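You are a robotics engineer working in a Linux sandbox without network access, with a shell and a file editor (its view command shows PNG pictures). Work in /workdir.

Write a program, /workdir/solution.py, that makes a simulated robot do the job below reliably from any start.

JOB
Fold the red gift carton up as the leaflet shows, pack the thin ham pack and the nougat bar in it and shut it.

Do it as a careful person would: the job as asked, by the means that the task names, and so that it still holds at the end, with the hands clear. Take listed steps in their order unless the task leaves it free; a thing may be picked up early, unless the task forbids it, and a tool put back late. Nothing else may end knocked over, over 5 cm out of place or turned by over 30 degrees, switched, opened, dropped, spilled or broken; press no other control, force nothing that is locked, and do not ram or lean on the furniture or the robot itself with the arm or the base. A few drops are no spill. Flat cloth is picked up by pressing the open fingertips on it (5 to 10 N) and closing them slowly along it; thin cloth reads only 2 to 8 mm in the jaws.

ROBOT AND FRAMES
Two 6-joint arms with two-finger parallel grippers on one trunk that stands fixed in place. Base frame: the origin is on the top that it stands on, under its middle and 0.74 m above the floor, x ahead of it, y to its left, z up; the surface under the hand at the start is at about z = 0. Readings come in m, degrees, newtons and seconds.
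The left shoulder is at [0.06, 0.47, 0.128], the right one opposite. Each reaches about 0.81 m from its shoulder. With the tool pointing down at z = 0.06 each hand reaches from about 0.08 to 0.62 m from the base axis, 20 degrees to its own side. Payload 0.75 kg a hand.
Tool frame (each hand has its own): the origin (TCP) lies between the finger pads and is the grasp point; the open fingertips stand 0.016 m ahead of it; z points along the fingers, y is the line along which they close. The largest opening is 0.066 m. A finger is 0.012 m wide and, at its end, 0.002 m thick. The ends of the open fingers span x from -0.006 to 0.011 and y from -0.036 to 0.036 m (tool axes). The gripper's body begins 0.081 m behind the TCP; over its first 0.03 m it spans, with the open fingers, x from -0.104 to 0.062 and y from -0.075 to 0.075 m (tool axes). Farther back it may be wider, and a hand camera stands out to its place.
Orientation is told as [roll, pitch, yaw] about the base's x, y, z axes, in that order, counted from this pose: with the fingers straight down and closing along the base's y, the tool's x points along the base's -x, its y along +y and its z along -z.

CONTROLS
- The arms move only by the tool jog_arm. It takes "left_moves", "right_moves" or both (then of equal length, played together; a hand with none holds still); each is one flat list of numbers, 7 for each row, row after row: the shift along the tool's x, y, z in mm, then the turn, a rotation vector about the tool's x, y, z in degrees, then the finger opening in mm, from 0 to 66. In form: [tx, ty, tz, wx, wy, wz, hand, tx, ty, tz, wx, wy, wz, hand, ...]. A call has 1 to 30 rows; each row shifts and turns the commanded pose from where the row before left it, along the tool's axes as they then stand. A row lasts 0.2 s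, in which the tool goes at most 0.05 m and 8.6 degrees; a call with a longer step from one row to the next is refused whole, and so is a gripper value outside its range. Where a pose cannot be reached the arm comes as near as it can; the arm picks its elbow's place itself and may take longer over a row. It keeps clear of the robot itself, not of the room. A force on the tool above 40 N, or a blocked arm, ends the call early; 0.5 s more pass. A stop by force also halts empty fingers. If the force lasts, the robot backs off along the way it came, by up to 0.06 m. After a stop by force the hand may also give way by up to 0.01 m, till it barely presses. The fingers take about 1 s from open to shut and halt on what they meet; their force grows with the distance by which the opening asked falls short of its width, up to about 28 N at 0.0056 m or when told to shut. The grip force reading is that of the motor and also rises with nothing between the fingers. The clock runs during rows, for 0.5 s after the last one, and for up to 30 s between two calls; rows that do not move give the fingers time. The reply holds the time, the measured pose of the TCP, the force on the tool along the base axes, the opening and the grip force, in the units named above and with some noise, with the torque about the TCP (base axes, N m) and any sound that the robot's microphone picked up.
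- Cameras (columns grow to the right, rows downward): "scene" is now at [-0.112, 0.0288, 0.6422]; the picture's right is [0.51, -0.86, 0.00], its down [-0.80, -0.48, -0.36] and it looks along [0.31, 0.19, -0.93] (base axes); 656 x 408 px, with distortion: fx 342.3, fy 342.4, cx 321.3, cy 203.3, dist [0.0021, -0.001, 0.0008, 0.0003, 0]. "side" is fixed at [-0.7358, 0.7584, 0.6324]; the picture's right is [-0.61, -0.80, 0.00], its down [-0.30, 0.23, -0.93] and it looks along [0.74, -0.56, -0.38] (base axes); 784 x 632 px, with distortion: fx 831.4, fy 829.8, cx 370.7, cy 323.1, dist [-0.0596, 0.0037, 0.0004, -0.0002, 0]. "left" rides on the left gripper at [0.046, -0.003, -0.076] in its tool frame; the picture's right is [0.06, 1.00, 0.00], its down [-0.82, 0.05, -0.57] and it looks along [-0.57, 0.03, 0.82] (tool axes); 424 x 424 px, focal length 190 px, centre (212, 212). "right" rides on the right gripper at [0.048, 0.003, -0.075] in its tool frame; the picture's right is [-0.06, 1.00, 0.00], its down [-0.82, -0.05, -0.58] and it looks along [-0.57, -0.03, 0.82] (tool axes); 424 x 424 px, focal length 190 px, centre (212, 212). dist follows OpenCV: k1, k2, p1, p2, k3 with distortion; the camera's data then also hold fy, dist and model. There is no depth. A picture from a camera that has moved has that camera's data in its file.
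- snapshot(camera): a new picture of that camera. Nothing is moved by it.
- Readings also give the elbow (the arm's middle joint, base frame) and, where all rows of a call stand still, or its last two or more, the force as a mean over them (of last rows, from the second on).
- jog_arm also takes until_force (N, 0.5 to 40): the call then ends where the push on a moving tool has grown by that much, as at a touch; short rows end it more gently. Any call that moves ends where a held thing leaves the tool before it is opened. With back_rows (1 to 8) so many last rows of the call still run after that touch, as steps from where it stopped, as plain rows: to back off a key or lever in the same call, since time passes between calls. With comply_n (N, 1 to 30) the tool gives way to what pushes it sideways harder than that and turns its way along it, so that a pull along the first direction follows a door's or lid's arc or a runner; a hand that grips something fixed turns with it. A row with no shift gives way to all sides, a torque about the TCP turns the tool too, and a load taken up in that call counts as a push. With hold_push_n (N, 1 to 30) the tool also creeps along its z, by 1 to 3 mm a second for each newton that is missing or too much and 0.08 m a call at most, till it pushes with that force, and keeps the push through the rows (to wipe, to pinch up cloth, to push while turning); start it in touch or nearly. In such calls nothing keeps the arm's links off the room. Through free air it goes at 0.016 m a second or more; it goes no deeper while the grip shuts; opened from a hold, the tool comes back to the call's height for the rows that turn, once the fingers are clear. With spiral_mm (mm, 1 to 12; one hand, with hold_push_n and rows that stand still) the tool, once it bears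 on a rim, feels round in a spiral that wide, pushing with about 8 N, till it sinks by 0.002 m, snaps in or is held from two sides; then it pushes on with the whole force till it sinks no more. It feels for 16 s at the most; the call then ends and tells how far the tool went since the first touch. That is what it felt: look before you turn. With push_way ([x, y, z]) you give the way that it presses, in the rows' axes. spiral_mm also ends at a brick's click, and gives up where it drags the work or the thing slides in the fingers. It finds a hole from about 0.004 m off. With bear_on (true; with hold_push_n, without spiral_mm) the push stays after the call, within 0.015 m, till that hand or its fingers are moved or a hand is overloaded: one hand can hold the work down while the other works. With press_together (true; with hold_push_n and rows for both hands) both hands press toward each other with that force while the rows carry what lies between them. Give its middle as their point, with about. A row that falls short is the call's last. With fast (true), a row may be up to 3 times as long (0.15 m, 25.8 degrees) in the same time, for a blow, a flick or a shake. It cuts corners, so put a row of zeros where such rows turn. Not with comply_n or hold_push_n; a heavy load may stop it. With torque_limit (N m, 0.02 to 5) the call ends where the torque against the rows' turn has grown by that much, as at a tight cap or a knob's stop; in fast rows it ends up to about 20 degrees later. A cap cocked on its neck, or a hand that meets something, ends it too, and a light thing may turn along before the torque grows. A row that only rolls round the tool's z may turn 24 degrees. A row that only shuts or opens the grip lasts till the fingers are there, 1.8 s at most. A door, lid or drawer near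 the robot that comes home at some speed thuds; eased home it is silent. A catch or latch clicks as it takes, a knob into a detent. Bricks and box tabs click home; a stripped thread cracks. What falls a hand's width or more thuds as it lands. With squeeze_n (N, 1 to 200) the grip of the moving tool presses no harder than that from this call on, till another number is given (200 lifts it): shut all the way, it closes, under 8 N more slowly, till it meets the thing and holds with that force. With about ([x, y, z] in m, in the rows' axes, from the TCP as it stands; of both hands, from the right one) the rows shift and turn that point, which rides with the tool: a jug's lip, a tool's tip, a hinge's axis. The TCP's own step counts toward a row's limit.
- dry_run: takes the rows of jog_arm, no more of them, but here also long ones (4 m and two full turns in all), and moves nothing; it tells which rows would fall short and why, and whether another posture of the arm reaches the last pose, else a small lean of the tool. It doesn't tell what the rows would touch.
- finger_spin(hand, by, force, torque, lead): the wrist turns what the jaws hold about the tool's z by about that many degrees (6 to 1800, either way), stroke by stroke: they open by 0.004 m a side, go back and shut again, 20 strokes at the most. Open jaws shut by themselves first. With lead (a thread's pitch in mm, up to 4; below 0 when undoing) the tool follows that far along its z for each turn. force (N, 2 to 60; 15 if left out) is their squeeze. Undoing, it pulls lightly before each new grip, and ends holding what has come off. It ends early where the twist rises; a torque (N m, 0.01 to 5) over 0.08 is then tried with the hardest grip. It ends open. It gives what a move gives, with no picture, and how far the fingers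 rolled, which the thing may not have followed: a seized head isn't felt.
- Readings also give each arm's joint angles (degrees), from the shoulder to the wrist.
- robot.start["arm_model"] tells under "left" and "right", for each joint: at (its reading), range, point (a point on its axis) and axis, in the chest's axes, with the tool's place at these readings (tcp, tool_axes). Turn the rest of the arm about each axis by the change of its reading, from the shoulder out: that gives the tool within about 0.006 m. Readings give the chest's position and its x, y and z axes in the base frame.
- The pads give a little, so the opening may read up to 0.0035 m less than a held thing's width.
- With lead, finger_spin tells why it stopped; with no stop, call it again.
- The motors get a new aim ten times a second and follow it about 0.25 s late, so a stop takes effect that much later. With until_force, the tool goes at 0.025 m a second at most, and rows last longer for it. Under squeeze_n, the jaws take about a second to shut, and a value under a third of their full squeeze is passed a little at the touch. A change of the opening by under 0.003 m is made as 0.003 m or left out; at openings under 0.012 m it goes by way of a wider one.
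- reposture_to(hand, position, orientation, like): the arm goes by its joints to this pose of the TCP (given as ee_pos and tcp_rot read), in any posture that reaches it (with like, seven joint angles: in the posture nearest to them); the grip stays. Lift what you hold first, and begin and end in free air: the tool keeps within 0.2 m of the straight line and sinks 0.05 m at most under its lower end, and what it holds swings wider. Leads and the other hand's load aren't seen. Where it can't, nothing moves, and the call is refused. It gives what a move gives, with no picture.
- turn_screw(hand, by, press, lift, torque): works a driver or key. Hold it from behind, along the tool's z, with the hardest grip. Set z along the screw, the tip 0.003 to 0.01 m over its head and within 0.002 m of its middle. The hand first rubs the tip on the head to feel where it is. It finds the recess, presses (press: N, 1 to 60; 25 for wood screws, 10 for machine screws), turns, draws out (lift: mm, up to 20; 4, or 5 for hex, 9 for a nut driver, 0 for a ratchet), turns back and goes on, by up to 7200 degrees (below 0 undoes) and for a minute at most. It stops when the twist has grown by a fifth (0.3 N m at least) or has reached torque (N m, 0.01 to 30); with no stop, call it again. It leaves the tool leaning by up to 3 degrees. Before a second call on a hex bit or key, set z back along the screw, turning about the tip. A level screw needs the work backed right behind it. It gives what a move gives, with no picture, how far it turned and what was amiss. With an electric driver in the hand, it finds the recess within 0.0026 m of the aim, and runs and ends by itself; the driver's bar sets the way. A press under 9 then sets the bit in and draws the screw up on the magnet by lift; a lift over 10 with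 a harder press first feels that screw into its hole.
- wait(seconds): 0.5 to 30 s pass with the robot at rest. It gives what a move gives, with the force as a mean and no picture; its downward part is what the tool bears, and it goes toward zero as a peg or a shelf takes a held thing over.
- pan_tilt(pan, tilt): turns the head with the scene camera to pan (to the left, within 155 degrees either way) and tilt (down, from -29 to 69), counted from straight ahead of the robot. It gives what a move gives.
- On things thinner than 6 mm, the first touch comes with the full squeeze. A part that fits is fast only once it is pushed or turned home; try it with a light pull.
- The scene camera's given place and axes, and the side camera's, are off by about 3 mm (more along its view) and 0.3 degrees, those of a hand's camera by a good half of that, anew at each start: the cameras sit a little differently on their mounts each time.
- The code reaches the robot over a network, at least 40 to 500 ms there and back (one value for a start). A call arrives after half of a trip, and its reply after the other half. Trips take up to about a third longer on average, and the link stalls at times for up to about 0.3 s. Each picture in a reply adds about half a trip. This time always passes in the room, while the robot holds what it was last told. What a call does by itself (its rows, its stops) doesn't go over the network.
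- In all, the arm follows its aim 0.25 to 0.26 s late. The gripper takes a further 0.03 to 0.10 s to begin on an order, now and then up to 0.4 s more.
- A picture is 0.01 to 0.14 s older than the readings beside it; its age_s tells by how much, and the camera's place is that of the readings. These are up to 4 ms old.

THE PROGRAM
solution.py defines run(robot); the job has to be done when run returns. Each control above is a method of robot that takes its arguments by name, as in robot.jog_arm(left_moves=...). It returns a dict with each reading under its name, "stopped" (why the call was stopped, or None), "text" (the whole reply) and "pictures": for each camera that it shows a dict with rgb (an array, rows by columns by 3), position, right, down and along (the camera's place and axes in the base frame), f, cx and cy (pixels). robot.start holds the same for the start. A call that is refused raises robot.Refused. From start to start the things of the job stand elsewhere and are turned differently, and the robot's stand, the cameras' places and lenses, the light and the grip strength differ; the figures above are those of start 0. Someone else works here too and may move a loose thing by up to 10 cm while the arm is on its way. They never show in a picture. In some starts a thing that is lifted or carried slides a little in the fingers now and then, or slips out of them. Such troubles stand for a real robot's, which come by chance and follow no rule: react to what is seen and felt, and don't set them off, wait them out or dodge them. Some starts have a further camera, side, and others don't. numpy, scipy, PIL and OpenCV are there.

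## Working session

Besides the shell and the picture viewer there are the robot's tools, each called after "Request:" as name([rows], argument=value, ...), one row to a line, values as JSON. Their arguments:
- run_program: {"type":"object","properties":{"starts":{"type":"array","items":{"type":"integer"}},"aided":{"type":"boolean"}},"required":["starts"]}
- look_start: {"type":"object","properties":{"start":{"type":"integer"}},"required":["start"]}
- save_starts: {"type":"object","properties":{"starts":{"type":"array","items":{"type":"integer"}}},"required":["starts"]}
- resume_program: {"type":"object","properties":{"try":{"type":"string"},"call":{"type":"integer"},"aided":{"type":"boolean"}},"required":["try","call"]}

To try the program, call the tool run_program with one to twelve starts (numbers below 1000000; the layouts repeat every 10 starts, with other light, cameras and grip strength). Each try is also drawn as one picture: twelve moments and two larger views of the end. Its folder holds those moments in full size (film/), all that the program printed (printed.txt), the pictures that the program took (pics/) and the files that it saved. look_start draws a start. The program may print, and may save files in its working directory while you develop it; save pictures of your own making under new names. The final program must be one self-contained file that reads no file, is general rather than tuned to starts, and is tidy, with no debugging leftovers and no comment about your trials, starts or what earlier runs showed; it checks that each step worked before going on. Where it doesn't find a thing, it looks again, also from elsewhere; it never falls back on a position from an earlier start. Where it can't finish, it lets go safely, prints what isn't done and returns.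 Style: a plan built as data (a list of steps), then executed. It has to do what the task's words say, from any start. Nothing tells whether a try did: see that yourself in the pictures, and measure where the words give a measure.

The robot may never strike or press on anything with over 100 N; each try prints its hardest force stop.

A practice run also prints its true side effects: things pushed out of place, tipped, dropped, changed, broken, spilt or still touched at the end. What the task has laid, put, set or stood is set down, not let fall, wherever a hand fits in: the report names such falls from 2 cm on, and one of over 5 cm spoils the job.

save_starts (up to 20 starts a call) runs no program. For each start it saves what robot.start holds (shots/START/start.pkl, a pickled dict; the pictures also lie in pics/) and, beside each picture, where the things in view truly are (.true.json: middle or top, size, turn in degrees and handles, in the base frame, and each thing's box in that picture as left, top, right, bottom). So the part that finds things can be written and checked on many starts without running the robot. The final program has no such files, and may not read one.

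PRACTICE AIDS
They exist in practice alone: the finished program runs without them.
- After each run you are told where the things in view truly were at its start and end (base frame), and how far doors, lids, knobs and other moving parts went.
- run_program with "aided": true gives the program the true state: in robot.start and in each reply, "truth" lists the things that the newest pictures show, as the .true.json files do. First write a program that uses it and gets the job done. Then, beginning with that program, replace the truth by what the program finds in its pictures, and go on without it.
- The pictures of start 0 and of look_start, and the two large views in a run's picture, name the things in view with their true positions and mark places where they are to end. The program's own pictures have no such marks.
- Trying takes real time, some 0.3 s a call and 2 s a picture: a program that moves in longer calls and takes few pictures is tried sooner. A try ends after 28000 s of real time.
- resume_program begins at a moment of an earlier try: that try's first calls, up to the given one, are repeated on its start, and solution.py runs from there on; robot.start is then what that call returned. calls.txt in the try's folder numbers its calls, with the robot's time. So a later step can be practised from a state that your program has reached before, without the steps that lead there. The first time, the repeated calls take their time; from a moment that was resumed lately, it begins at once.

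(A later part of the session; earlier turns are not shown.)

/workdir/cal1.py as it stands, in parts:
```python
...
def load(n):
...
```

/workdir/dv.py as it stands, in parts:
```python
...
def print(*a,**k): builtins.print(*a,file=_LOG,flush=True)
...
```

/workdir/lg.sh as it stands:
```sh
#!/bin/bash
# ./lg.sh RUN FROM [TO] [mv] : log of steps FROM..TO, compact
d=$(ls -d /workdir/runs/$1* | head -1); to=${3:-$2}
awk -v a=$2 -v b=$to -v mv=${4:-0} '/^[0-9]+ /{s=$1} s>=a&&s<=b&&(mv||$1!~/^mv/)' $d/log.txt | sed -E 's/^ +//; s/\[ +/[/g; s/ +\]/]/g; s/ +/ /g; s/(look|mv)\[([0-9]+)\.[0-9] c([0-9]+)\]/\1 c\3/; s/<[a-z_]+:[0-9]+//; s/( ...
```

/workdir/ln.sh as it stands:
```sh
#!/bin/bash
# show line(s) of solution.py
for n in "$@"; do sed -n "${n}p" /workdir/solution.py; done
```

```bash
cd /workdir && ls runs/046_start4 keep old | head -40; ./lg.sh 046_start4 4 4 1 | head -24
```

```text
keep:
a_motion_old.py
aid.py
geo_old.py
w1.py
w2.py
w3.py

old:
dev.py
dev2.py
dev3.py
e1.py
e10.py
e11.py
e12.py
e13.py
e14.py
e15.py
e2.py
e3.py
e4.py
e5.py
e6.py
e7.py
e8.py
e9.py
id1.py
id2.py
id3.py
id4.py
kin.py
mock.py
r.py
s1.py
s2.py
s3.py
search.py
tmpl.py
vis0.py
4 slide the blank between the arms [135.4 c53 cpu9]
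look c54 slide_blank:967 err[1 -1.9 0.5] n295/0.99 
c57 slide_blank:986 l to[368 26 60] e[2 0.8 -0.9] F[1 -0 -2] w0.0 
look c59 slide_blank:988 err[2.4 -3.5 0.5] n267/0.98 moved[-225.3 -193.2 0]
c60 slide_blank:986 l to[282 120 60] e[0.6 -0.4 -1.2] F[-0 -1 -2] w0.0 
look c62 slide_blank:988 err[2.6 -2.6 0.5] n215/0.93 moved[109.4 -9.9 -14]
c63 park:690 l to[340 10 190] e[-0.9 -0.6 -0.3] F[-3 2 1] w0.0 
c65 slide_blank:986 r to[157 -109 60] e[-0.5 0.3 -1.3] F[0 -1 -2] w0.0 
look c67 slide_blank:988 err[2.6 -1.6 0.2] n240/0.96 moved[-112 125.1 -26]
c68 park:690 r to[340 10 190] e[-0.5 -0.9 -0.8] F[-1 3 1] w0.0 
c70 slide_blank:986 l to[408 77 60] e[2.1 0.3 -1.7] F[0 0 -1] w0.0 
look c72 slide_blank:988 err[4.1 -0.4 0.1] n248/0.94 moved[115.6 -152.5 -17]
c74 park:690 l to[340 10 190] e[-1 1.4 -0.6] F[-1 2 0] w0.0 
c76 slide_blank:986 r to[201 53 60] e[-0.5 -0.1 -1.3] F[0 -2 -3] w0.0 
look c78 slide_blank:988 err[2.9 0.6 0.6] n225/0.97 moved[-74.5 188.1 -18]
c80 park:690 r to[340 10 190] e[-0.8 -1 -0.6] F[-2 3 1] w0.0 
c82 slide_blank:986 l to[396 59 60] e[0.9 0.4 -1.3] F[1 -1 -2] w0.0 
look c84 slide_blank:988 err[5 0.6 0.6] n267/0.99 moved[106.4 -200.5 -1]
c86 park:690 l to[340 10 190] e[-1.3 0.3 -0.6] F[-2 2 1] w0.0 
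c88 slide_blank:986 r to[229 66 60] e[-0.7 0.6 -0.9] F[-0 1 -2] w0.0 
look c90 slide_blank:988 err[3 1.4 0.1] n212/0.94 moved[-74.7 178.8 -16]
c92 park:690 r to[340 10 190] e[-1.4 -0.7 0.2] F[-2 4 1] w0.0 
c94 slide_blank:986 l to[409 39 60] e[0.3 -0.5 -0.8] F[2 -1 -2] w0.0 
look c96 slide_blank:988 err[4.3 2.1 0.8] n265/0.98 moved[75.6 -158.3 -4]
```

```bash
cd /workdir && ./lg.sh 048_start5 4 4 1 | grep -v "park\|withdraw" | head -50
```

```text
4 slide the blank between the arms [139.9 c65 cpu10]
look c66 slide_blank:988 err[4.5 -0.3 -1.1] n296/1.00 
c68 draw_blank:960 l to[310 0 3] e[7.5 3.3 2.5] F[-1 5 16] w0.0 
c69 lift_off:954 l to[317 3 36] e[1.8 1.2 -1] F[0 -0 -2] w0.0 
look c72 slide_blank:988 err[2.5 -0.3 -0.5] n293/0.99 moved[53.5 -147.5 -3]
c74 spin_blank:977 l to[324 13 3] e[-1.3 -3 4.1] F[-0 2 13] w0.0 
c76 spin_blank:978 r to[305 -160 3] e[5.4 -5.3 -0.7] F[6 2 4] w0.0 
c77 lift_off:954 r to[310 -165 32] e[0.2 -0.7 0.5] F[-0 0 -3] w0.0 
c79 lift_off:954 l to[322 9 37] e[0.4 -1.7 -1] F[1 1 -2] w0.0 
look c81 slide_blank:988 err[2.8 -0.3 -0.9] n295/0.99 moved[0.5 -2.2 -2]
c83 spin_blank:977 r to[324 10 3] e[-2.8 1.7 2.7] F[-1 0 10] w0.0 
!! 207.1 jog_arm spin_blank:978 stopped in row 8 (left hand): the force on the tool passed its limit at 40 N (the readings are from after the stop)
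Attempt 1 to slide the blank between the arms failed: a move ended early (stopped in row 8 (left hand): the force on the tool passed its limit at 40 N (the readings are f
look c94 slide_blank:988 err[2.4 -0.8 -1] n295/1.00 moved[-0.5 3.6 -3]
c96 spin_blank:977 l to[326 12 3] e[-1.6 -2.1 4.1] F[-2 2 15] w0.0 
c98 spin_blank:978 r to[307 -161 3] e[6.3 -4.4 -0.6] F[5 2 7] w0.0 
c99 lift_off:954 r to[313 -165 32] e[-0.4 -0.7 -1.1] F[-1 1 -2] w0.0 
c101 lift_off:954 l to[324 9 37] e[1.4 -0.1 -1.1] F[1 0 -2] w0.0 
look c103 slide_blank:988 err[3.1 -0.5 -0.7] n296/1.00 moved[-0 -2.8 -4]
c105 spin_blank:977 l to[326 8 3] e[-0.8 -2.6 4.1] F[-2 3 14] w0.0 
c107 spin_blank:978 r to[307 -164 3] e[1.3 -4.4 -0.8] F[4 0 6] w0.0 
c108 lift_off:954 r to[308 -169 32] e[-0.5 -0.8 0.3] F[-0 -1 -1] w0.0 
c110 lift_off:954 l to[324 5 37] e[-0.1 -0.2 -0.9] F[-0 -0 -3] w0.0 
look c112 slide_blank:988 err[2.2 -0.6 -1.1] n295/1.00 moved[2.3 -2 -2]
c114 spin_blank:977 l to[326 5 3] e[-0.4 -1.5 3.9] F[-2 4 16] w0.0 
c116 spin_blank:978 r to[307 -167 3] e[4.9 -5.9 -0.8] F[6 0 6] w0.0 
c117 lift_off:954 r to[312 -173 32] e[1.6 -1.3 -1.1] F[-1 0 -2] w0.0 
c119 lift_off:954 l to[325 3 37] e[0.4 0.3 -1.1] F[1 -0 -3] w0.0 
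look c121 slide_blank:988 err[2.2 -0.6 -0.4] n295/0.99 moved[2.3 -1.9 -2]
c123 spin_blank:977 l to[326 2 3] e[-2.2 -0.3 4.1] F[-3 6 16] w0.0 
c125 spin_blank:978 r to[307 -171 3] e[4.5 -5.2 -0.4] F[6 2 5] w0.0 
c126 lift_off:954 r to[311 -176 33] e[-0.3 0.4 1.4] F[-1 1 -2] w0.0 
c128 lift_off:954 l to[323 -0 37] e[0.9 1.4 -1] F[1 0 -2] w0.0 
look c130 slide_blank:988 err[2.3 -0.2 -0.8] n295/1.00 moved[0.4 -2.8 -3]
c132 spin_blank:977 l to[325 -1 3] e[-1.7 -1.3 4.3] F[-2 4 15] w0.0 
c134 spin_blank:978 r to[306 -174 3] e[3 -4.3 -0.4] F[6 2 3] w0.0 
c135 lift_off:954 r to[309 -178 33] e[-0.6 -0.2 -0.6] F[-0 0 -3] w0.0 
c137 lift_off:954 l to[322 -4 37] e[0.5 1.1 -2.1] F[0 0 -2] w0.0 
look c140 slide_blank:988 err[2.7 0.3 -0.7] n295/1.00 moved[-0 -3.6 -4]
c141 spin_blank:977 r to[323 -5 3] e[-0.1 0.7 2.8] F[-1 -2 13] w0.0 
c143 spin_blank:978 l to[292 166 3] e[-18.6 -6 0.3] F[-14 2 18] w0.0 
c144 lift_off:954 l to[274 160 33] e[-0.3 1.6 0.4] F[-1 1 -2] w0.0 
c146 lift_off:954 r to[325 -4 36] e[1.2 -1 0.3] F[-1 -1 -2] w0.0 
look c148 slide_blank:988 err[2.3 0.4 -0.8] n296/0.99 moved[0.1 2.2 -4]
c150 spin_blank:977 l to[326 -5 3] e[-0.4 0.4 4.1] F[-1 4 16] w0.0 
c152 spin_blank:978 r to[307 -178 3] e[3.7 -3.7 -0.5] F[5 2 4] w0.0 
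c153 lift_off:954 r to[311 -182 33] e[0.5 0.5 0.5] F[-2 -0 -2] w0.0 
c155 lift_off:954 l to[325 -6 37] e[0.7 0.5 -0.7] F[0 0 -2] w0.0 
look c158 slide_blank:988 err[2.1 -0 -0.5] n296/0.99 moved[1.4 -1.8 -3]
c160 spin_blank:977 l to[325 -8 3] e[-1.2 -0.4 4.3] F[-1 2 16] w0.0 
```

```bash
cd /workdir && sed -n 82,87p runs/048_start5/calls.txt | cut -c1-200; ./lg.sh 048_start9 4 4 1 | grep -v "park\|withdraw\|lift_off\|^Att" | cut -c1-110 | head -20; ./lg.sh 048_start1 4 4 1 | grep -v "park\|withdraw\|lift_off\|^Att" | cut -c1-110| head -12; ls runs/046_start4
```

```text
82 197.7 s jog_arm
83 198.4 s jog_arm
84 205.0 s jog_arm
85 207.1 s jog_arm
86 207.9 s reposture_to
87 208.7 s reposture_to
4 slide the blank between the arms [144.4 c54 cpu9]
look c55 slide_blank:988 err[-6.2 -2.3 -0.6] n293/0.98 
c57 draw_blank:960 l to[310 0 3] e[3.1 2.2 0.7] F[-1 5 15] w0.0 
look c61 slide_blank:988 err[-5.8 -1.4 -0.5] n291/0.98 moved[-151.1 59.3 -1]
c63 spin_blank:977 l to[315 4 3] e[1.4 -0.4 2.7] F[1 1 10] w0.0 
!! 184.8 jog_arm spin_blank:978 stopped in row 3 (right hand): the force on the tool passed its limit at 40 N 
look c74 slide_blank:988 err[-6.4 -0.9 -0.4] n291/0.98 moved[0.6 -5 5]
c76 spin_blank:977 l to[321 5 3] e[0.6 -0.8 2.7] F[-1 3 13] w0.0 
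!! 222.4 jog_arm spin_blank:978 stopped in row 9 (right hand): the force on the tool passed its limit at 40 N 
look c87 slide_blank:988 err[-6.3 0.2 -0.5] n280/0.93 moved[-1.2 -5.2 10]
c89 spin_blank:977 l to[328 4 3] e[-0.2 -0 2.8] F[-2 4 14] w0.0 
!! 259.1 jog_arm spin_blank:978 stopped in row 9 (right hand): the force on the tool passed its limit at 40 N 
look c100 slide_blank:988 err[-6.1 1.8 -0.4] n296/1.00 moved[-0.7 -6.4 13]
c102 spin_blank:977 l to[338 4 3] e[-0.5 -2.4 2.7] F[-1 2 15] w0.0 
!! 295.9 jog_arm spin_blank:978 stopped in row 9 (right hand): the force on the tool passed its limit at 40 N 
NOT DONE from slide the blank between the arms
4 slide the blank between the arms [169.6 c73 cpu10]
look c74 slide_blank:988 err[-2.9 3.2 -0.3] n302/0.98 
!! 177.2 jog_arm draw_blank:960 stopped in row 28 (left hand): the force on the tool passed its limit at 40 N 
look c83 slide_blank:988 err[-3.2 3.1 -0.1] n303/0.98 moved[4.3 13.9 0]
c85 draw_blank:960 l to[310 0 3] e[0.7 1.1 1.9] F[-3 7 16] w0.0 
look c89 slide_blank:988 err[-2.3 3.1 -0.7] n297/0.98 moved[36.5 120.5 0]
c90 spin_blank:977 r to[311 2 3] e[-0.2 0.7 3.4] F[-2 -4 16] w0.0 
c92 spin_blank:978 l to[280 173 3] e[6.1 5.6 0.1] F[6 0 7] w0.0 
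look c97 slide_blank:988 err[-1.4 3.5 -0.3] n297/0.98 moved[1.7 -4.7 5]
c98 spin_blank:977 r to[309 5 3] e[-1.4 2.5 3.2] F[-1 -3 15] w0.0 
c100 spin_blank:978 l to[278 176 3] e[5 5.4 -0.2] F[5 -0 7] w0.0 
look c105 slide_blank:988 err[-1.4 3.3 -1] n296/0.99 moved[1.1 -3.4 5]
calls.txt
film
film.png
log.txt
pics
pics.pkl
printed.txt
solution.py
states.pkl
```

```bash
cd /workdir && grep -n "DRAG_FORCE" runs/046_start4/solution.py | head; sed -n '/^def slide_blank/,/^# ---/p' runs/046_start4/solution.py | head -50; cat geo.py | head -80
```

```text
906:DRAG_FORCE = 8.0
959:    drag = 0.45 * DRAG_FORCE * (end - start) / np.linalg.norm(end - start)
961:            To(push=(0, 0, -DRAG_FORCE)), To(push=(*drag, -DRAG_FORCE)), To((*end, CARD), speed=90),
def slide_blank(cell, attempt):
    """Draw the blank with a fingertip, stroke by stroke, to where both hands can work on it."""
    cell.look()
    obstacles, random, busy = obstacle_map(cell), np.random.default_rng(attempt), None
    for _ in range(16):
        distance, angle = apart(place_of(cell.shape), WORK_PLACE)
        if distance < 8 and angle < 2.5:
            return cell.park(busy) if busy else None
        cell.use_frame()
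        hand, ways, place = next(
            ((hand, stroke_ways(hand, start, end), place)
             for start, end, place in strokes(place_of(cell.shape), obstacles, random)
             for hand in ((busy, OTHER[busy]) if busy else SIDE)
             if all(190 < np.linalg.norm(point - SHOULDER[hand][:2]) < 565 for point in (start, end))
             and cell.can_move(hand, *stroke_ways(hand, start, end))), (None, None, None))
        if hand is None:
            break
        if busy not in (None, hand):
            cell.park(busy)
            cell.use_frame()
        busy = hand
        cell.move(hand, *ways)
        cell.shape = find_carton(flat_blank(place), cell.picture(SCENE), 100, 30)
        cell.look()
    raise Failed("the blank doesn't come to the work place")


# ---------------------------------------------------------------- holding the carton down
"kinematic stand-in with clearances:  python geo.py [x y yaw] [-v -q -f -a] [from=N to=N]"
import sys,pickle,json,runpy,os,numpy as np,cv2
from scipy.spatial import cKDTree, ConvexHull
import glob
for f_ in sorted(glob.glob('/workdir/src/*.py')): exec(compile(open(f_).read(),os.path.basename(f_),'exec'))
np.set_printoptions(precision=1,suppress=True,linewidth=200)
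def box(x,y,z): return np.array([[a,b,c] for a in x for b in y for c in z],float)
def grip_parts(w):
    P={}
    for s,n in ((1,'fingerA'),(-1,'fingerB')):
        P[n]=np.vstack([box((-3,9),(s*w/2,s*(w/2+1.5)),(16,)),box((-22,22),(s*(w/2+4.2),s*(w/2+25)),(-35,)),box((-28,26),(s*(w/2+5.3),s*(w/2+25)),(-48,)),box((-26,16),(s*(w/2+5.3),s*(w/2+25)),(-70,))])
    P['rail']=box((-26,16),(-76,76),(-96,-70)); P['cam']=box((30,63),(-21,21),(-100,-68)); P['motor']=box((-40,12),(-20,20),(-132,-96)); P['dummy']=box((-116,-60),(-21,21),(-136,-95)); P['wrist']=box((-30,30),(-30,30),(-215,-132))
    return {k:v-FINGERTIP for k,v in P.items()}
_c={}
def cloud(V,step=3.):
    key=(V.round(1).tobytes(),step)
    if key not in _c:
        out=[]
        for a,b,c in V[ConvexHull(V,qhull_options='QJ').simplices]:
            n=int(max(np.linalg.norm(b-a),np.linalg.norm(c-a),np.linalg.norm(c-b))/step)+1; i,j=np.mgrid[:n+1,:n+1]; m=i+j<=n
            out.append(a+np.outer(i[m]/n,b-a)+np.outer(j[m]/n,c-a))
        P=np.vstack(out); _c[key]=P[np.unique((P/step*1.3).round(),axis=0,return_index=True)[1]]
    return _c[key]
PAN=[('floor',None,None,None,[(-85.6,-43.5),(85.6,-43.5),(85.6,43.5),(-85.6,43.5)]),
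 ('F','floor',(0,-43.5),(-1,0),[(-82.3,-43.5),(-82.3,-96.3),(82.3,-96.3),(82.3,-43.5)]),('B','floor',(0,43.5),(1,0),[(-82.3,43.5),(-82.3,96.5),(82.3,96.5),(82.3,43.5)]),
 ('lid','B',(0,96.5),(1,0),[(-74.3,96.5),(-74.3,180.3),(74.3,180.3),(74.3,96.5)]),('tuck','lid',(0,180.3),(1,0),[(-70,180.3),(-69,210),(-63,223),(-55,227),(55,227),(63,223),(69,210),(70,180.3)])]
for s,n in ((-1,'L'),(1,'R')):
    m=lambda P:[(s*x,y) for x,y in P]; ear=[(82.3,47),(118,47),(122.5,52),(122,80),(98,94),(82.3,96.3)]
    PAN+=[(n+'fe','F',(s*82.3,0),(0,-s),m([(x,-y) for x,y in ear])),(n+'be','B',(s*82.3,0),(0,-s),m(ear)),(n+'o','floor',(s*85.6,0),(0,-s),m([(85.6,-45),(138.7,-45),(138.7,45),(85.6,45)])),
     (n+'t',n+'o',(s*138.7,0),(0,-s),m([(138.7,-41),(145.5,-41),(145.5,41),(138.7,41)])),(n+'i',n+'t',(s*145.5,0),(0,-s),m([(145.5,-41),(197,-38),(197,38),(145.5,41)])),
     (n+'w','lid',(s*74.3,0),(0,-s),m([(74.3,99),(85,101),(100,113),(112,128),(118,140),(118,160),(74.3,175)]))]
def carton(ang,place):
    T={None:(turn(z=place[2]),np.array([place[0],place[1],0.]))}; out={}
    for n,par,piv,ax,poly in PAN:
        R,t=T[par]
        if piv: r=turn(*(np.r_[ax,0]*ang.get(n,0))); p=np.r_[piv,1.5]; R,t=R@r,t+R@(p-r@p)
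        T[n]=R,t; out[n]=(np.array([[x,y,z] for x,y in poly for z in (0,3.)]),R,t)
    return out
def depth(V,P):
    "signed distance bound of points P to hull V"
    key=V.round(1).tobytes()
    if key not in _c: _c[key]=np.unique(ConvexHull(V).equations.round(4),axis=0)
    E=_c[key]; return (P@E[:,:3].T+E[:,3]).max(1).min()
def clearances(poses,gaps,ang,place,lim=8):
    out={}; G={}
    for h,(p,R) in poses.items(): G[h]={k:(V,cloud(V,2. if k[0]=='f' else 6.)@R.T+p) for k,V in grip_parts(round(gaps[h]/2)*2).items()}
    C=carton(ang,place)
    for h in G:
        for k,(V,P) in G[h].items():
            n=h[0]+'.'+k; out[n,'table']=P[:,2].min(); out[n,'post']=(np.hypot(P[:,0]+P[:,2]*.15,P[:,1])-np.where(P[:,2]<80,52,25)).min()
            for m,(W,R,t) in C.items():
                Q=(P-t)@R
                if np.all(Q.min(0)<W.max(0)+lim) and np.all(Q.max(0)>W.min(0)-lim): out[n,m]=depth(W,Q)
    if len(G)==2:
        p,R=poses[RIGHT]
        for k,(V,P) in G[LEFT].items():
            Q=(P-p)@R
            for m,(W,_) in G[RIGHT].items():
                if np.all(Q.min(0)<W.max(0)+30) and np.all(Q.max(0)>W.min(0)-30): out['l.'+k,'r.'+m]=depth(W,Q)-15
    return {k:v for k,v in out.items() if v<lim}
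def draw(poses,gaps,ang,place,views=((0,89),(0,0),(90,0),(35,30)),size=330,scale=.75):
    F=[]; Rc=turn(z=place[2]); c=np.array([place[0],place[1],0])
    for m,(W,R,t) in carton(ang,place).items(): F.append((W@R.T+t,(60,60,220)))
    for h,(p,R) in poses.items():
        for k,V in grip_parts(gaps[h]).items(): F.append((V@R.T+p,(200,120,60) if h==LEFT else (60,160,60)))
    ims=[]
    for az,el in views:
        im=np.full((size,size,3),255,np.uint8); M=turn(x=el-90)@turn(z=-az); T=[]
        for V,col in F:
            U=((V-c)@Rc-[0,20,80])@M.T; H=ConvexHull(U,qhull_options='QJ')
            T+=[(U[s],col,e) for s,e in zip(H.simplices,H.equations) if e[2]>0]
        zb=np.full((size,size),-1e9)
        for U,col,e in T:
            m=np.zeros((size,size),np.uint8); cv2.fillConvexPoly(m,np.c_[size/2+U[:,0]*scale,size/2-U[:,1]*scale].round().astype(np.int32),1); y,x=np.nonzero(m)
            z=np.clip(-(e[0]*(x-size/2)/scale+e[1]*(size/2-y)/scale+e[3])/max(e[2],1e-3),U[:,2].min(),U[:,2].max()); k=z>zb[y,x]; zb[y[k],x[k]]=z[k]; im[y[k],x[k]]=np.array(col)*(.65+.35*(e[:3]@[.4,.6,.7]))
        ims.append(im)
    return np.hstack(ims)
class Refused(Exception): pass
SHORT={'front':'F','back':'B','lid':'lid','tuck':'tuck'}
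for s_ in ('left','right'):
```

```bash
cd /workdir && ./ln.sh 873; ./lg.sh 048_start2 3 3 1 | cut -c1-200 | grep -v "park\|withdraw" | head -32; grep -m1 "out of reach" runs/048_start2/log.txt | cut -c1-400; cat runs/047_start3/printed.txt | cut -c1-260 | head -20
```

```text
    cell.move(hand, To((*spot, GRIP_HEIGHT), speed=60))
3 put the ham pack aside [104.8 c41 cpu6]
look c42 put_aside:902 err[1.4 4.1 -0.6] n286/0.99 
find[c43] locate:827 ham pack r520 0.77 at[206 456.4 170] err[-2.6 -6.2 4]
c45 pick:867 l to[206 456 100] e[0.2 0.3 0.3] F[2 1 1] w65.9 
find[c46] look_down_at:854 ham pack r60 0.75 at[206 456.4 170] err[-2.6 -6.2 4]
find[c46] look_down_at:855 ham pack r8 0.78 at[203.6 454.9 166] err[-0.6 -4.2 0]
c48 pick:870 l to[204 455 28] e[-0.5 0.3 -0.4] F[1 0 2] w65.9 
find[c49] look_down_at:854 ham pack r60 0.71 at[203.6 454.9 170] err[-0.6 -4.2 4]
find[c49] look_down_at:855 ham pack r8 0.76 at[203.3 453.9 166] err[-0.6 -3.2 0]
!! 117.5 jog_arm pick:873 left hand out of reach, approached as far as the arm can: row 2 (row 2: the arm would meet the robot's body; short by 0.008 m and 0.0 degrees) 
Attempt 1 to put the ham pack aside failed: a move ended early (out of reach).
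look c58 put_aside:902 err[1.3 4.1 -0.6] n286/0.99 
find[c59] locate:827 ham pack r520 0.77 at[206 456.4 170] err[-2.6 -6.2 4]
c61 pick:867 l to[206 456 100] e[0.6 0.9 0] F[1 1 1] w65.9 
find[c62] look_down_at:854 ham pack r60 0.75 at[206 456.4 170] err[-2.6 -6.2 4]
find[c62] look_down_at:855 ham pack r8 0.79 at[203.6 454.9 166] err[-0.6 -4.2 0]
c64 pick:870 l to[204 455 28] e[-0.6 0.8 0.3] F[1 0 2] w65.9 
find[c65] look_down_at:854 ham pack r60 0.70 at[203.6 454.9 170] err[-0.6 -4.2 4]
find[c65] look_down_at:855 ham pack r8 0.75 at[204.3 453.7 166] err[-1.6 -3.2 0]
!! 141.2 jog_arm pick:873 left hand out of reach, approached as far as the arm can: row 2 (row 2: the arm would meet the robot's body; short by 0.009 m and 0.0 degrees) 
Attempt 2 to put the ham pack aside failed: a move ended early (out of reach).
look c74 put_aside:902 err[1.3 4.1 -0.6] n285/0.99 
find[c75] locate:827 ham pack r520 0.77 at[206 456.4 170] err[-2.6 -6.2 4]
c77 pick:867 l to[206 456 100] e[0.2 0.4 -0.3] F[1 0 2] w65.9 
find[c78] look_down_at:854 ham pack r60 0.75 at[206 456.4 170] err[-2.6 -6.2 4]
find[c78] look_down_at:855 ham pack r8 0.79 at[203.6 454.9 166] err[-0.6 -4.2 0]
c80 pick:870 l to[204 455 28] e[-0.2 0.3 0.2] F[1 0 1] w65.9 
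find[c81] look_down_at:854 ham pack r60 0.70 at[203.6 454.9 170] err[-0.6 -4.2 4]
find[c81] look_down_at:855 ham pack r8 0.76 at[203.6 454.9 166] err[-0.6 -4.2 0]
c82 pick:873 l to[204 455 8] e[-0.1 0.4 -0.2] F[1 0 1] w65.9 
c83 pick:874 l to[204 455 8] e[-0.9 -0.4 -1] F[2 -0 -0] w37.8 
c84 pick:876 l to[204 455 40] e[-0.1 -0.8 -1.4] F[-0 -1 -4] w37.9 
      !! 117.5 jog_arm pick:873<put_aside:915 left hand out of reach, approached as far as the arm can: row 2 (row 2: the arm would meet the robot's body; short by 0.008 m and 0.0 degrees) 
```

```bash
cd /workdir && ./lg.sh 048_start0 5 19 | cut -c1-140 | head -90
```

```text
5 calibrate finely [420.8 c143 cpu13]
look c144 calibrate:766 err[-2.3 -1.3 0.9] n298/0.99 
look c194 calibrate:769 err[-2.2 -1.3 0.8] n298/0.99 
off [1.5 -0.2 0.3 -2.1 2 3.7] [0.2 -0 0.1 0.7 -0.5 0.7] [1.5 -1.4 -3.7 -0 -0.1 0] [-3.1 0.1 -1.3 -0.1 -0.1 0] [-3 -2.3 -2.1 -0.4 0.1 0.3]
6 crease the back wall's hinge [581.3 c194 cpu18]
look c195 slide_blank:988 err[-2.3 -0.9 0.9] n297/0.99 
look c198 hold:1047 err[-2.2 -1 0.9] n185/0.92 
look c200 hold:1057 err[-2.8 -1.4 0.8] n177/0.92 
look c206 check_fold:1064 err[-3.3 -1 -0.1] n162/0.94 ~floor:11 B=11 Lo=2 Ro=2 moved[1.3 2.9 0] tilt=11
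7 raise the front wall [615.7 c206 cpu19]
look c211 raise_front_wall:1114 err[-2 -0.5 0.4] n179/0.91 ~B:10 F=20
look c217 check_fold:1064 err[-2.4 -1 0.6] n256/0.90 ~B:11 ~F:59 F=86 Lfe=-10 Lo=0 Rfe=-10 Ro=0
8 raise the back wall [652.9 c217 cpu20]
look c220 hold:1047 err[-2.2 -1.5 0.7] n224/0.93 tilt=11
look c222 hold:1057 err[-1.9 -1.3 0.6] n221/0.87 ~B:11 
look c236 check_fold:1064 err[-2.3 -1.4 0.3] n248/0.88 ~B:80 ~lid:12 B=81 lid=11
9 fold the right back ear in [720.4 c236 cpu21]
look c239 hold:1047 err[-2.7 -1.5 0.3] n219/0.90 ~B:80 ~lid:11 
look c241 hold:1057 err[-2.2 -1.2 0.2] n230/0.92 ~B:80 ~lid:11 
look c248 check_fold:1064 err[-2 -1.2 0.2] n236/0.91 ~B:79 ~lid:6 ~Rbe:89 B=76 Rbe=88
10 fold the right front ear in [751.2 c248 cpu21]
look c249 hold:1057 err[-2.1 -1.2 0.2] n235/0.91 ~B:78 ~lid:7 
look c256 check_fold:1064 err[-2.1 -0.9 0.2] n235/0.93 ~B:78 ~lid:7 ~Rfe:89 F=80 Rfe=90
11 lift the right end flap [768.8 c256 cpu22]
look c257 hold:1057 err[-2.1 -0.9 0.2] n235/0.93 ~B:78 ~lid:7 
look c264 check_fold:1064 err[-2.2 -0.6 0.4] n232/0.93 ~B:79 ~lid:6 ~Rt:19 Rt=14 Ri=5
12 close the right end [788.4 c264 cpu22]
look c267 hold:1047 err[-2.7 -0.5 0.4] n258/0.91 ~B:77 ~lid:8 
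look c269 hold:1057 err[-2.7 -0.9 0.4] n221/0.84 ~B:78 ~lid:7 moved[2.1 0.8 0]
!! 841.6 jog_arm close_end:1224 heard: click 
look c284 check_fold:1064 err[-2.9 -0.6 0.5] n169/0.78 ~B:89 ~lid:9 ~Ro:88 F=88 B=88 Ro=89 Rt=86 Ri=93
13 lean the lid back [846.3 c284 cpu23]
look c288 hold:1047 err[-3.1 -0.6 0.4] n222/0.94 ~B:89 ~lid:9 
look c290 hold:1057 err[-2.7 -0 0.4] n179/0.90 ~B:89 ~lid:10 moved[-2 0.2 0]
look c298 check_fold:1064 err[-3 -0.7 0.5] n194/0.93 ~B:88 ~lid:-8 lid=-8 tuck=-6
look c300 check_fold:1064 err[-3 -0.7 0.4] n194/0.94 ~B:89 ~lid:-9 ~tuck:2 
14 fold the left back ear in [889.2 c300 cpu24]
look c301 hold:1057 err[-3 -0.7 0.5] n194/0.94 ~B:89 ~lid:-9 
look c308 check_fold:1064 err[-3.1 -0.6 0.5] n204/0.94 ~B:89 ~lid:-8 ~Lbe:92 Lbe=90
15 fold the left front ear in [910.3 c308 cpu24]
look c309 hold:1057 err[-3.1 -0.6 0.4] n203/0.94 ~B:89 ~lid:-8 
look c316 check_fold:1064 err[-3.1 -0.4 0.5] n205/0.97 ~B:89 ~lid:-8 ~Lfe:89 F=90 Lfe=88
16 lift the left end flap [929.9 c316 cpu25]
look c317 hold:1057 err[-3 -0.4 0.5] n206/0.97 ~B:89 ~lid:-8 
look c324 check_fold:1064 err[-2.7 -0.3 0.6] n206/0.97 ~B:89 ~lid:-8 ~Lt:20 Lo=6 Lt=34 Li=4
17 close the left end [951.3 c324 cpu25]
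look c327 hold:1047 err[-2.1 0.2 0.5] n243/0.95 ~B:90 ~lid:-9 Lo=0 Lt=16
look c329 hold:1057 err[-2.4 0.3 1] n239/0.96 ~B:90 ~lid:-9 tuck=-1 Rt=95 Ri=84 moved[6 -0.6 0]
!! 1006.9 jog_arm close_end:1224 heard: click 
look c344 check_fold:1064 err[-2.6 0.3 1] n190/0.97 ~B:90 ~lid:-7 ~Lo:88 lid=-6 Lfe=89 Lo=90 Lt=95 Li=84 Rbe=90
18 fold the left wing [1012.2 c344 cpu26]
look c347 hold:1047 err[-3.3 -0.4 0.9] n181/0.91 ~B:90 ~lid:-8 
look c349 hold:1057 err[-3.4 -0.6 0.9] n157/0.93 ~B:89 ~lid:-6 moved[0.2 2 -1]
look c357 check_fold:1064 err[-3.1 0.1 -0.1] n134/0.85 ~B:89 ~lid:-7 ~Lw:95 Lw=93
19 fold the right wing [1046.7 c357 cpu27]
look c361 hold:1047 err[-2.6 0.1 0.1] n156/0.87 ~B:89 ~lid:-8 
look c363 hold:1057 err[-2.5 -0.5 0.2] n149/0.93 ~B:89 ~lid:-8 
look c371 check_fold:1064 FAILED fit=(np.int64(57), np.float64(0.4956521739130435)) B=91 lid=1 Rw=23 moved[-0.2 -2 -1]
Attempt 1 to fold the right wing failed: the carton isn't seen in the shape that it should have.
look c378 hold:1047 err[-2.5 -0 -0.3] n103/0.61 ~B:88 ~lid:-10 
look c380 hold:1057 FAILED fit=(np.int64(63), np.float64(0.5206611570247934)) 
Attempt 2 to fold the right wing failed: the carton isn't seen in the shape that it should have.
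look c386 hold:1047 FAILED fit=(np.int64(62), np.float64(0.3522727272727273)) 
Attempt 3 to fold the right wing failed: the carton isn't seen in the shape that it should have.
look c393 hold:1047 FAILED fit=(np.int64(63), np.float64(0.36416184971098264)) 
Attempt 4 to fold the right wing failed: the carton isn't seen in the shape that it should have.
NOT DONE from fold the right wing
```

```bash
cd /workdir && ./lg.sh 048_start0 18 19 1 | grep "fold_wing" | cut -c1-140 | head -12; grep -n "right lid wing\|lid wing" runs/048_start0/printed.txt | head -3; cat crop.py; python - <<'E'
import pickle
P=pickle.load(open('runs/048_start0/pics.pkl','rb'))
for p in P[-9:]: print(p['n'],p['cam'],p['call'],p['where'])
E
ls runs/048_start0/pics | tail -8
```

```text
c350 fold_wing:1278 l to[108 97 100] e[-1.5 1.1 0.4] F[2 -3 0] w47.9 |H e[3 0 1] F28
c351 fold_wing:1279 l to[86 39 107] e[0.1 3.9 1.2] F[5 -1 -0] w47.9 |H e[3 0 1] F28
c352 fold_wing:1281 l to[51 46 107] e[-0.5 0.6 0.9] F[-3 3 -1] w12.9 |H e[3 1 1] F28
c354 fold_wing:1284 l to[135 50 106] e[-1.4 1.7 -0.6] F[-3 3 -2] w44.5 |H e[2 1 1] F30
c364 fold_wing:1278 r to[108 98 99] e[0 -1.6 -4.3] F[1 -4 1] w47.9 |H e[-1 2 2] F22
c365 fold_wing:1279 r to[86 41 108] e[3.5 4.3 -2.5] F[2 4 -2] w47.9 |H e[-1 2 2] F22
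c366 fold_wing:1281 r to[51 47 107] e[5.8 5.3 -2.7] F[-1 6 -2] w12.5 |H e[-0 2 2] F22
c368 fold_wing:1284 r to[135 52 106] e[4 0.6 -2.5] F[-2 4 -2] w44.1 |H e[-1 -1 2] F23
import cv2,sys,numpy as np,glob,json
"python crop.py run cam cols scale [first last]  -> v/m.png : crops round the carton"
run=sys.argv[1]; cam=sys.argv[2]; cols=int(sys.argv[3]); sc=float(sys.argv[4])
fs=sorted(glob.glob(f'runs/{run}*/pics/*_{cam}.png'),key=lambda f:int(f.split('/')[-1].split('_')[0]))
sel=sys.argv[5:]
if len(sel)==2 and int(sel[1])>int(sel[0]): fs=fs[int(sel[0]):int(sel[1])]
elif sel: fs=[fs[int(i)] for i in sel]
ims=[]
for f in fs:
    im=cv2.imread(f); j=json.load(open(f[:-4]+'.json'))
    if cam in('scene','side'):
        p=np.array([.315,0,.05])-j['position']; z=p@j['along']; u=j['cx']+j['f']*(p@j['right'])/z; v=j['cy']+j['f']*(p@j['down'])/z; w=int(j['f']*.2/z); h=int(w*.68)
        im=cv2.getRectSubPix(im,(2*w,2*h),(u,v))
    im=cv2.resize(im,None,fx=sc,fy=sc,interpolation=cv2.INTER_CUBIC); cv2.putText(im,f.split('/')[-1],(4,14),0,.45,(0,255,255),1); ims.append(im)
h=max(i.shape[0] for i in ims); w=max(i.shape[1] for i in ims); M=np.zeros(((len(ims)+cols-1)//cols*h,cols*w,3),np.uint8)
for k,i in enumerate(ims): M[k//cols*h:k//cols*h+i.shape[0],k%cols*w:k%cols*w+i.shape[1]]=i
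cv2.imwrite('v/m.png',M); print(M.shape,len(fs))
105 scene 357 check_fold:1064<fold_wing:1287
106 scene 361 hold:1047<fold_wing:1276
107 scene 363 hold:1057<fold_wing:1276
108 right 370 fold_wing:1287
109 scene 371 check_fold:1064<fold_wing:1287
110 scene 378 hold:1047<fold_wing:1276
111 scene 380 hold:1057<fold_wing:1276
112 scene 386 hold:1047<fold_wing:1276
113 scene 393 hold:1047<fold_wing:1276
418_scene.json
418_scene.png
420_scene.json
420_scene.png
426_scene.json
426_scene.png
433_scene.json
433_scene.png
```

```bash
cd /workdir && python crop.py 048_start0 scene 3 1.7 -7 -6 -5 -4 -3 -1
```

```text
(428, 960, 3) 6
```

View /workdir/v/m.png

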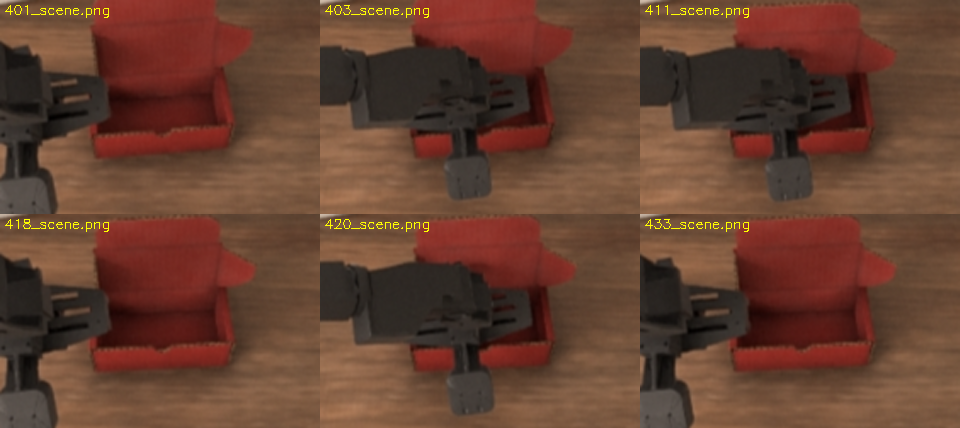

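```bash
cd /workdir && ./lg.sh 048_start5 6 15 1 | grep -v "rest:\|release\|park\|withdraw" | grep "^[0-9]\|hold:1054\|moved\|fold_ear\|!!" | cut -c1-130 | head -60; ./ln.sh 1162
```

```text
6 crease the back wall's hinge [1056.1 c358 cpu26]
look c364 hold:1057 err[3.6 2.4 -0.3] n168/0.89 moved[2.1 0.8 0]
look c370 check_fold:1064 err[2.2 2.5 -1] n162/0.94 ~floor:12 B=12 Lo=3 Ro=3 moved[1.3 2.9 1] tilt=12
7 raise the front wall [1088.0 c370 cpu27]
8 raise the back wall [1122.4 c381 cpu27]
look c384 hold:1047 err[3.4 1.9 -0.9] n225/0.91 moved[-2 0.2 1] tilt=12
look c400 check_fold:1064 err[3.1 1.9 -0.1] n251/0.89 ~B:80 ~lid:12 B=81 lid=10 Li=2 moved[2 -0.3 -1]
9 fold the right back ear in [1184.8 c400 cpu28]
c406 fold_ear:1160 r to[92 40 13] e[1.5 -1.5 -2.6] F[-0 4 -2] w49.0 |H e[5 2 3] F27
c407 fold_ear:1162 r to[61 41 24] e[1.1 0 -3.5] F[-1 2 -3] w12.2 |H e[5 2 3] F27
c409 fold_ear:1165 r to[175 49 50] e[0.1 -0.4 -1.6] F[-2 3 -2] w43.6 |H e[5 2 3] F26
10 fold the right front ear in [1213.2 c412 cpu29]
c414 fold_ear:1160 r to[92 -40 13] e[0.1 -11.9 -6.7] F[9 -10 5] w45.7 |H e[8 7 3] F27
!! 1219.9 jog_arm fold_ear:1162 stopped in row 4 (left hand): the force on the tool passed its limit at 40 N (the readings are fro
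look c424 hold:1047 err[3.9 2.1 -1] n234/0.93 ~B:79 ~lid:7 Rfe=10 moved[-9.1 16.2 13]
look c426 hold:1057 err[4.1 1.2 -1] n232/0.94 ~B:79 ~lid:6 moved[1.6 1.5 0]
c428 fold_ear:1160 r to[92 -40 13] e[1.9 0.5 -3.5] F[2 -4 2] w48.5 |H e[-0 -0 3] F23
c429 fold_ear:1162 r to[61 -41 24] e[2.1 -0.3 -2.1] F[2 -5 1] w14.0 |H e[-0 -0 3] F23
c431 fold_ear:1165 r to[175 -49 50] e[2 1.7 -1.4] F[0 2 -2] w44.4 |H e[-0 -0 3] F23
11 lift the right end flap [1264.8 c434 cpu30]
12 close the right end [1281.8 c442 cpu31]
look c447 hold:1057 err[3.3 1.6 0] n214/0.89 ~B:79 ~lid:6 moved[2.2 0.3 -1]
!! 1329.6 jog_arm close_end:1224 heard: click 
13 lean the lid back [1333.6 c462 cpu32]
look c468 hold:1057 err[3.5 1.9 -0.3] n203/0.96 ~B:88 ~lid:8 moved[-1.6 1.6 0]
14 fold the left back ear in [1373.4 c478 cpu33]
c480 fold_ear:1160 l to[92 40 13] e[1.4 3.4 -2.8] F[4 -1 0] w49.4 |H e[0 1 1] F24
c481 fold_ear:1162 l to[61 41 24] e[1.5 -0.8 -1.9] F[-2 2 -3] w14.0 |H e[0 1 1] F25
c483 fold_ear:1165 l to[175 49 50] e[0.4 1.5 -3.8] F[-1 2 -2] w44.5 |H e[0 1 1] F26
15 fold the left front ear in [1393.4 c486 cpu33]
look c496 hold:1057 err[3.5 1.8 -0.1] n199/0.90 ~B:89 ~lid:-10 moved[-1.2 2.5 0]
look c512 hold:1057 err[4.1 2.1 -0.1] n197/0.90 ~B:89 ~lid:-10 moved[-1.6 1.6 0]
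    cell.move(hand, at(78, 29, 18, 57, speed=50), at(66, 24, 24, 60, speed=50), at(62, 15, 24, 60, speed=50),
```

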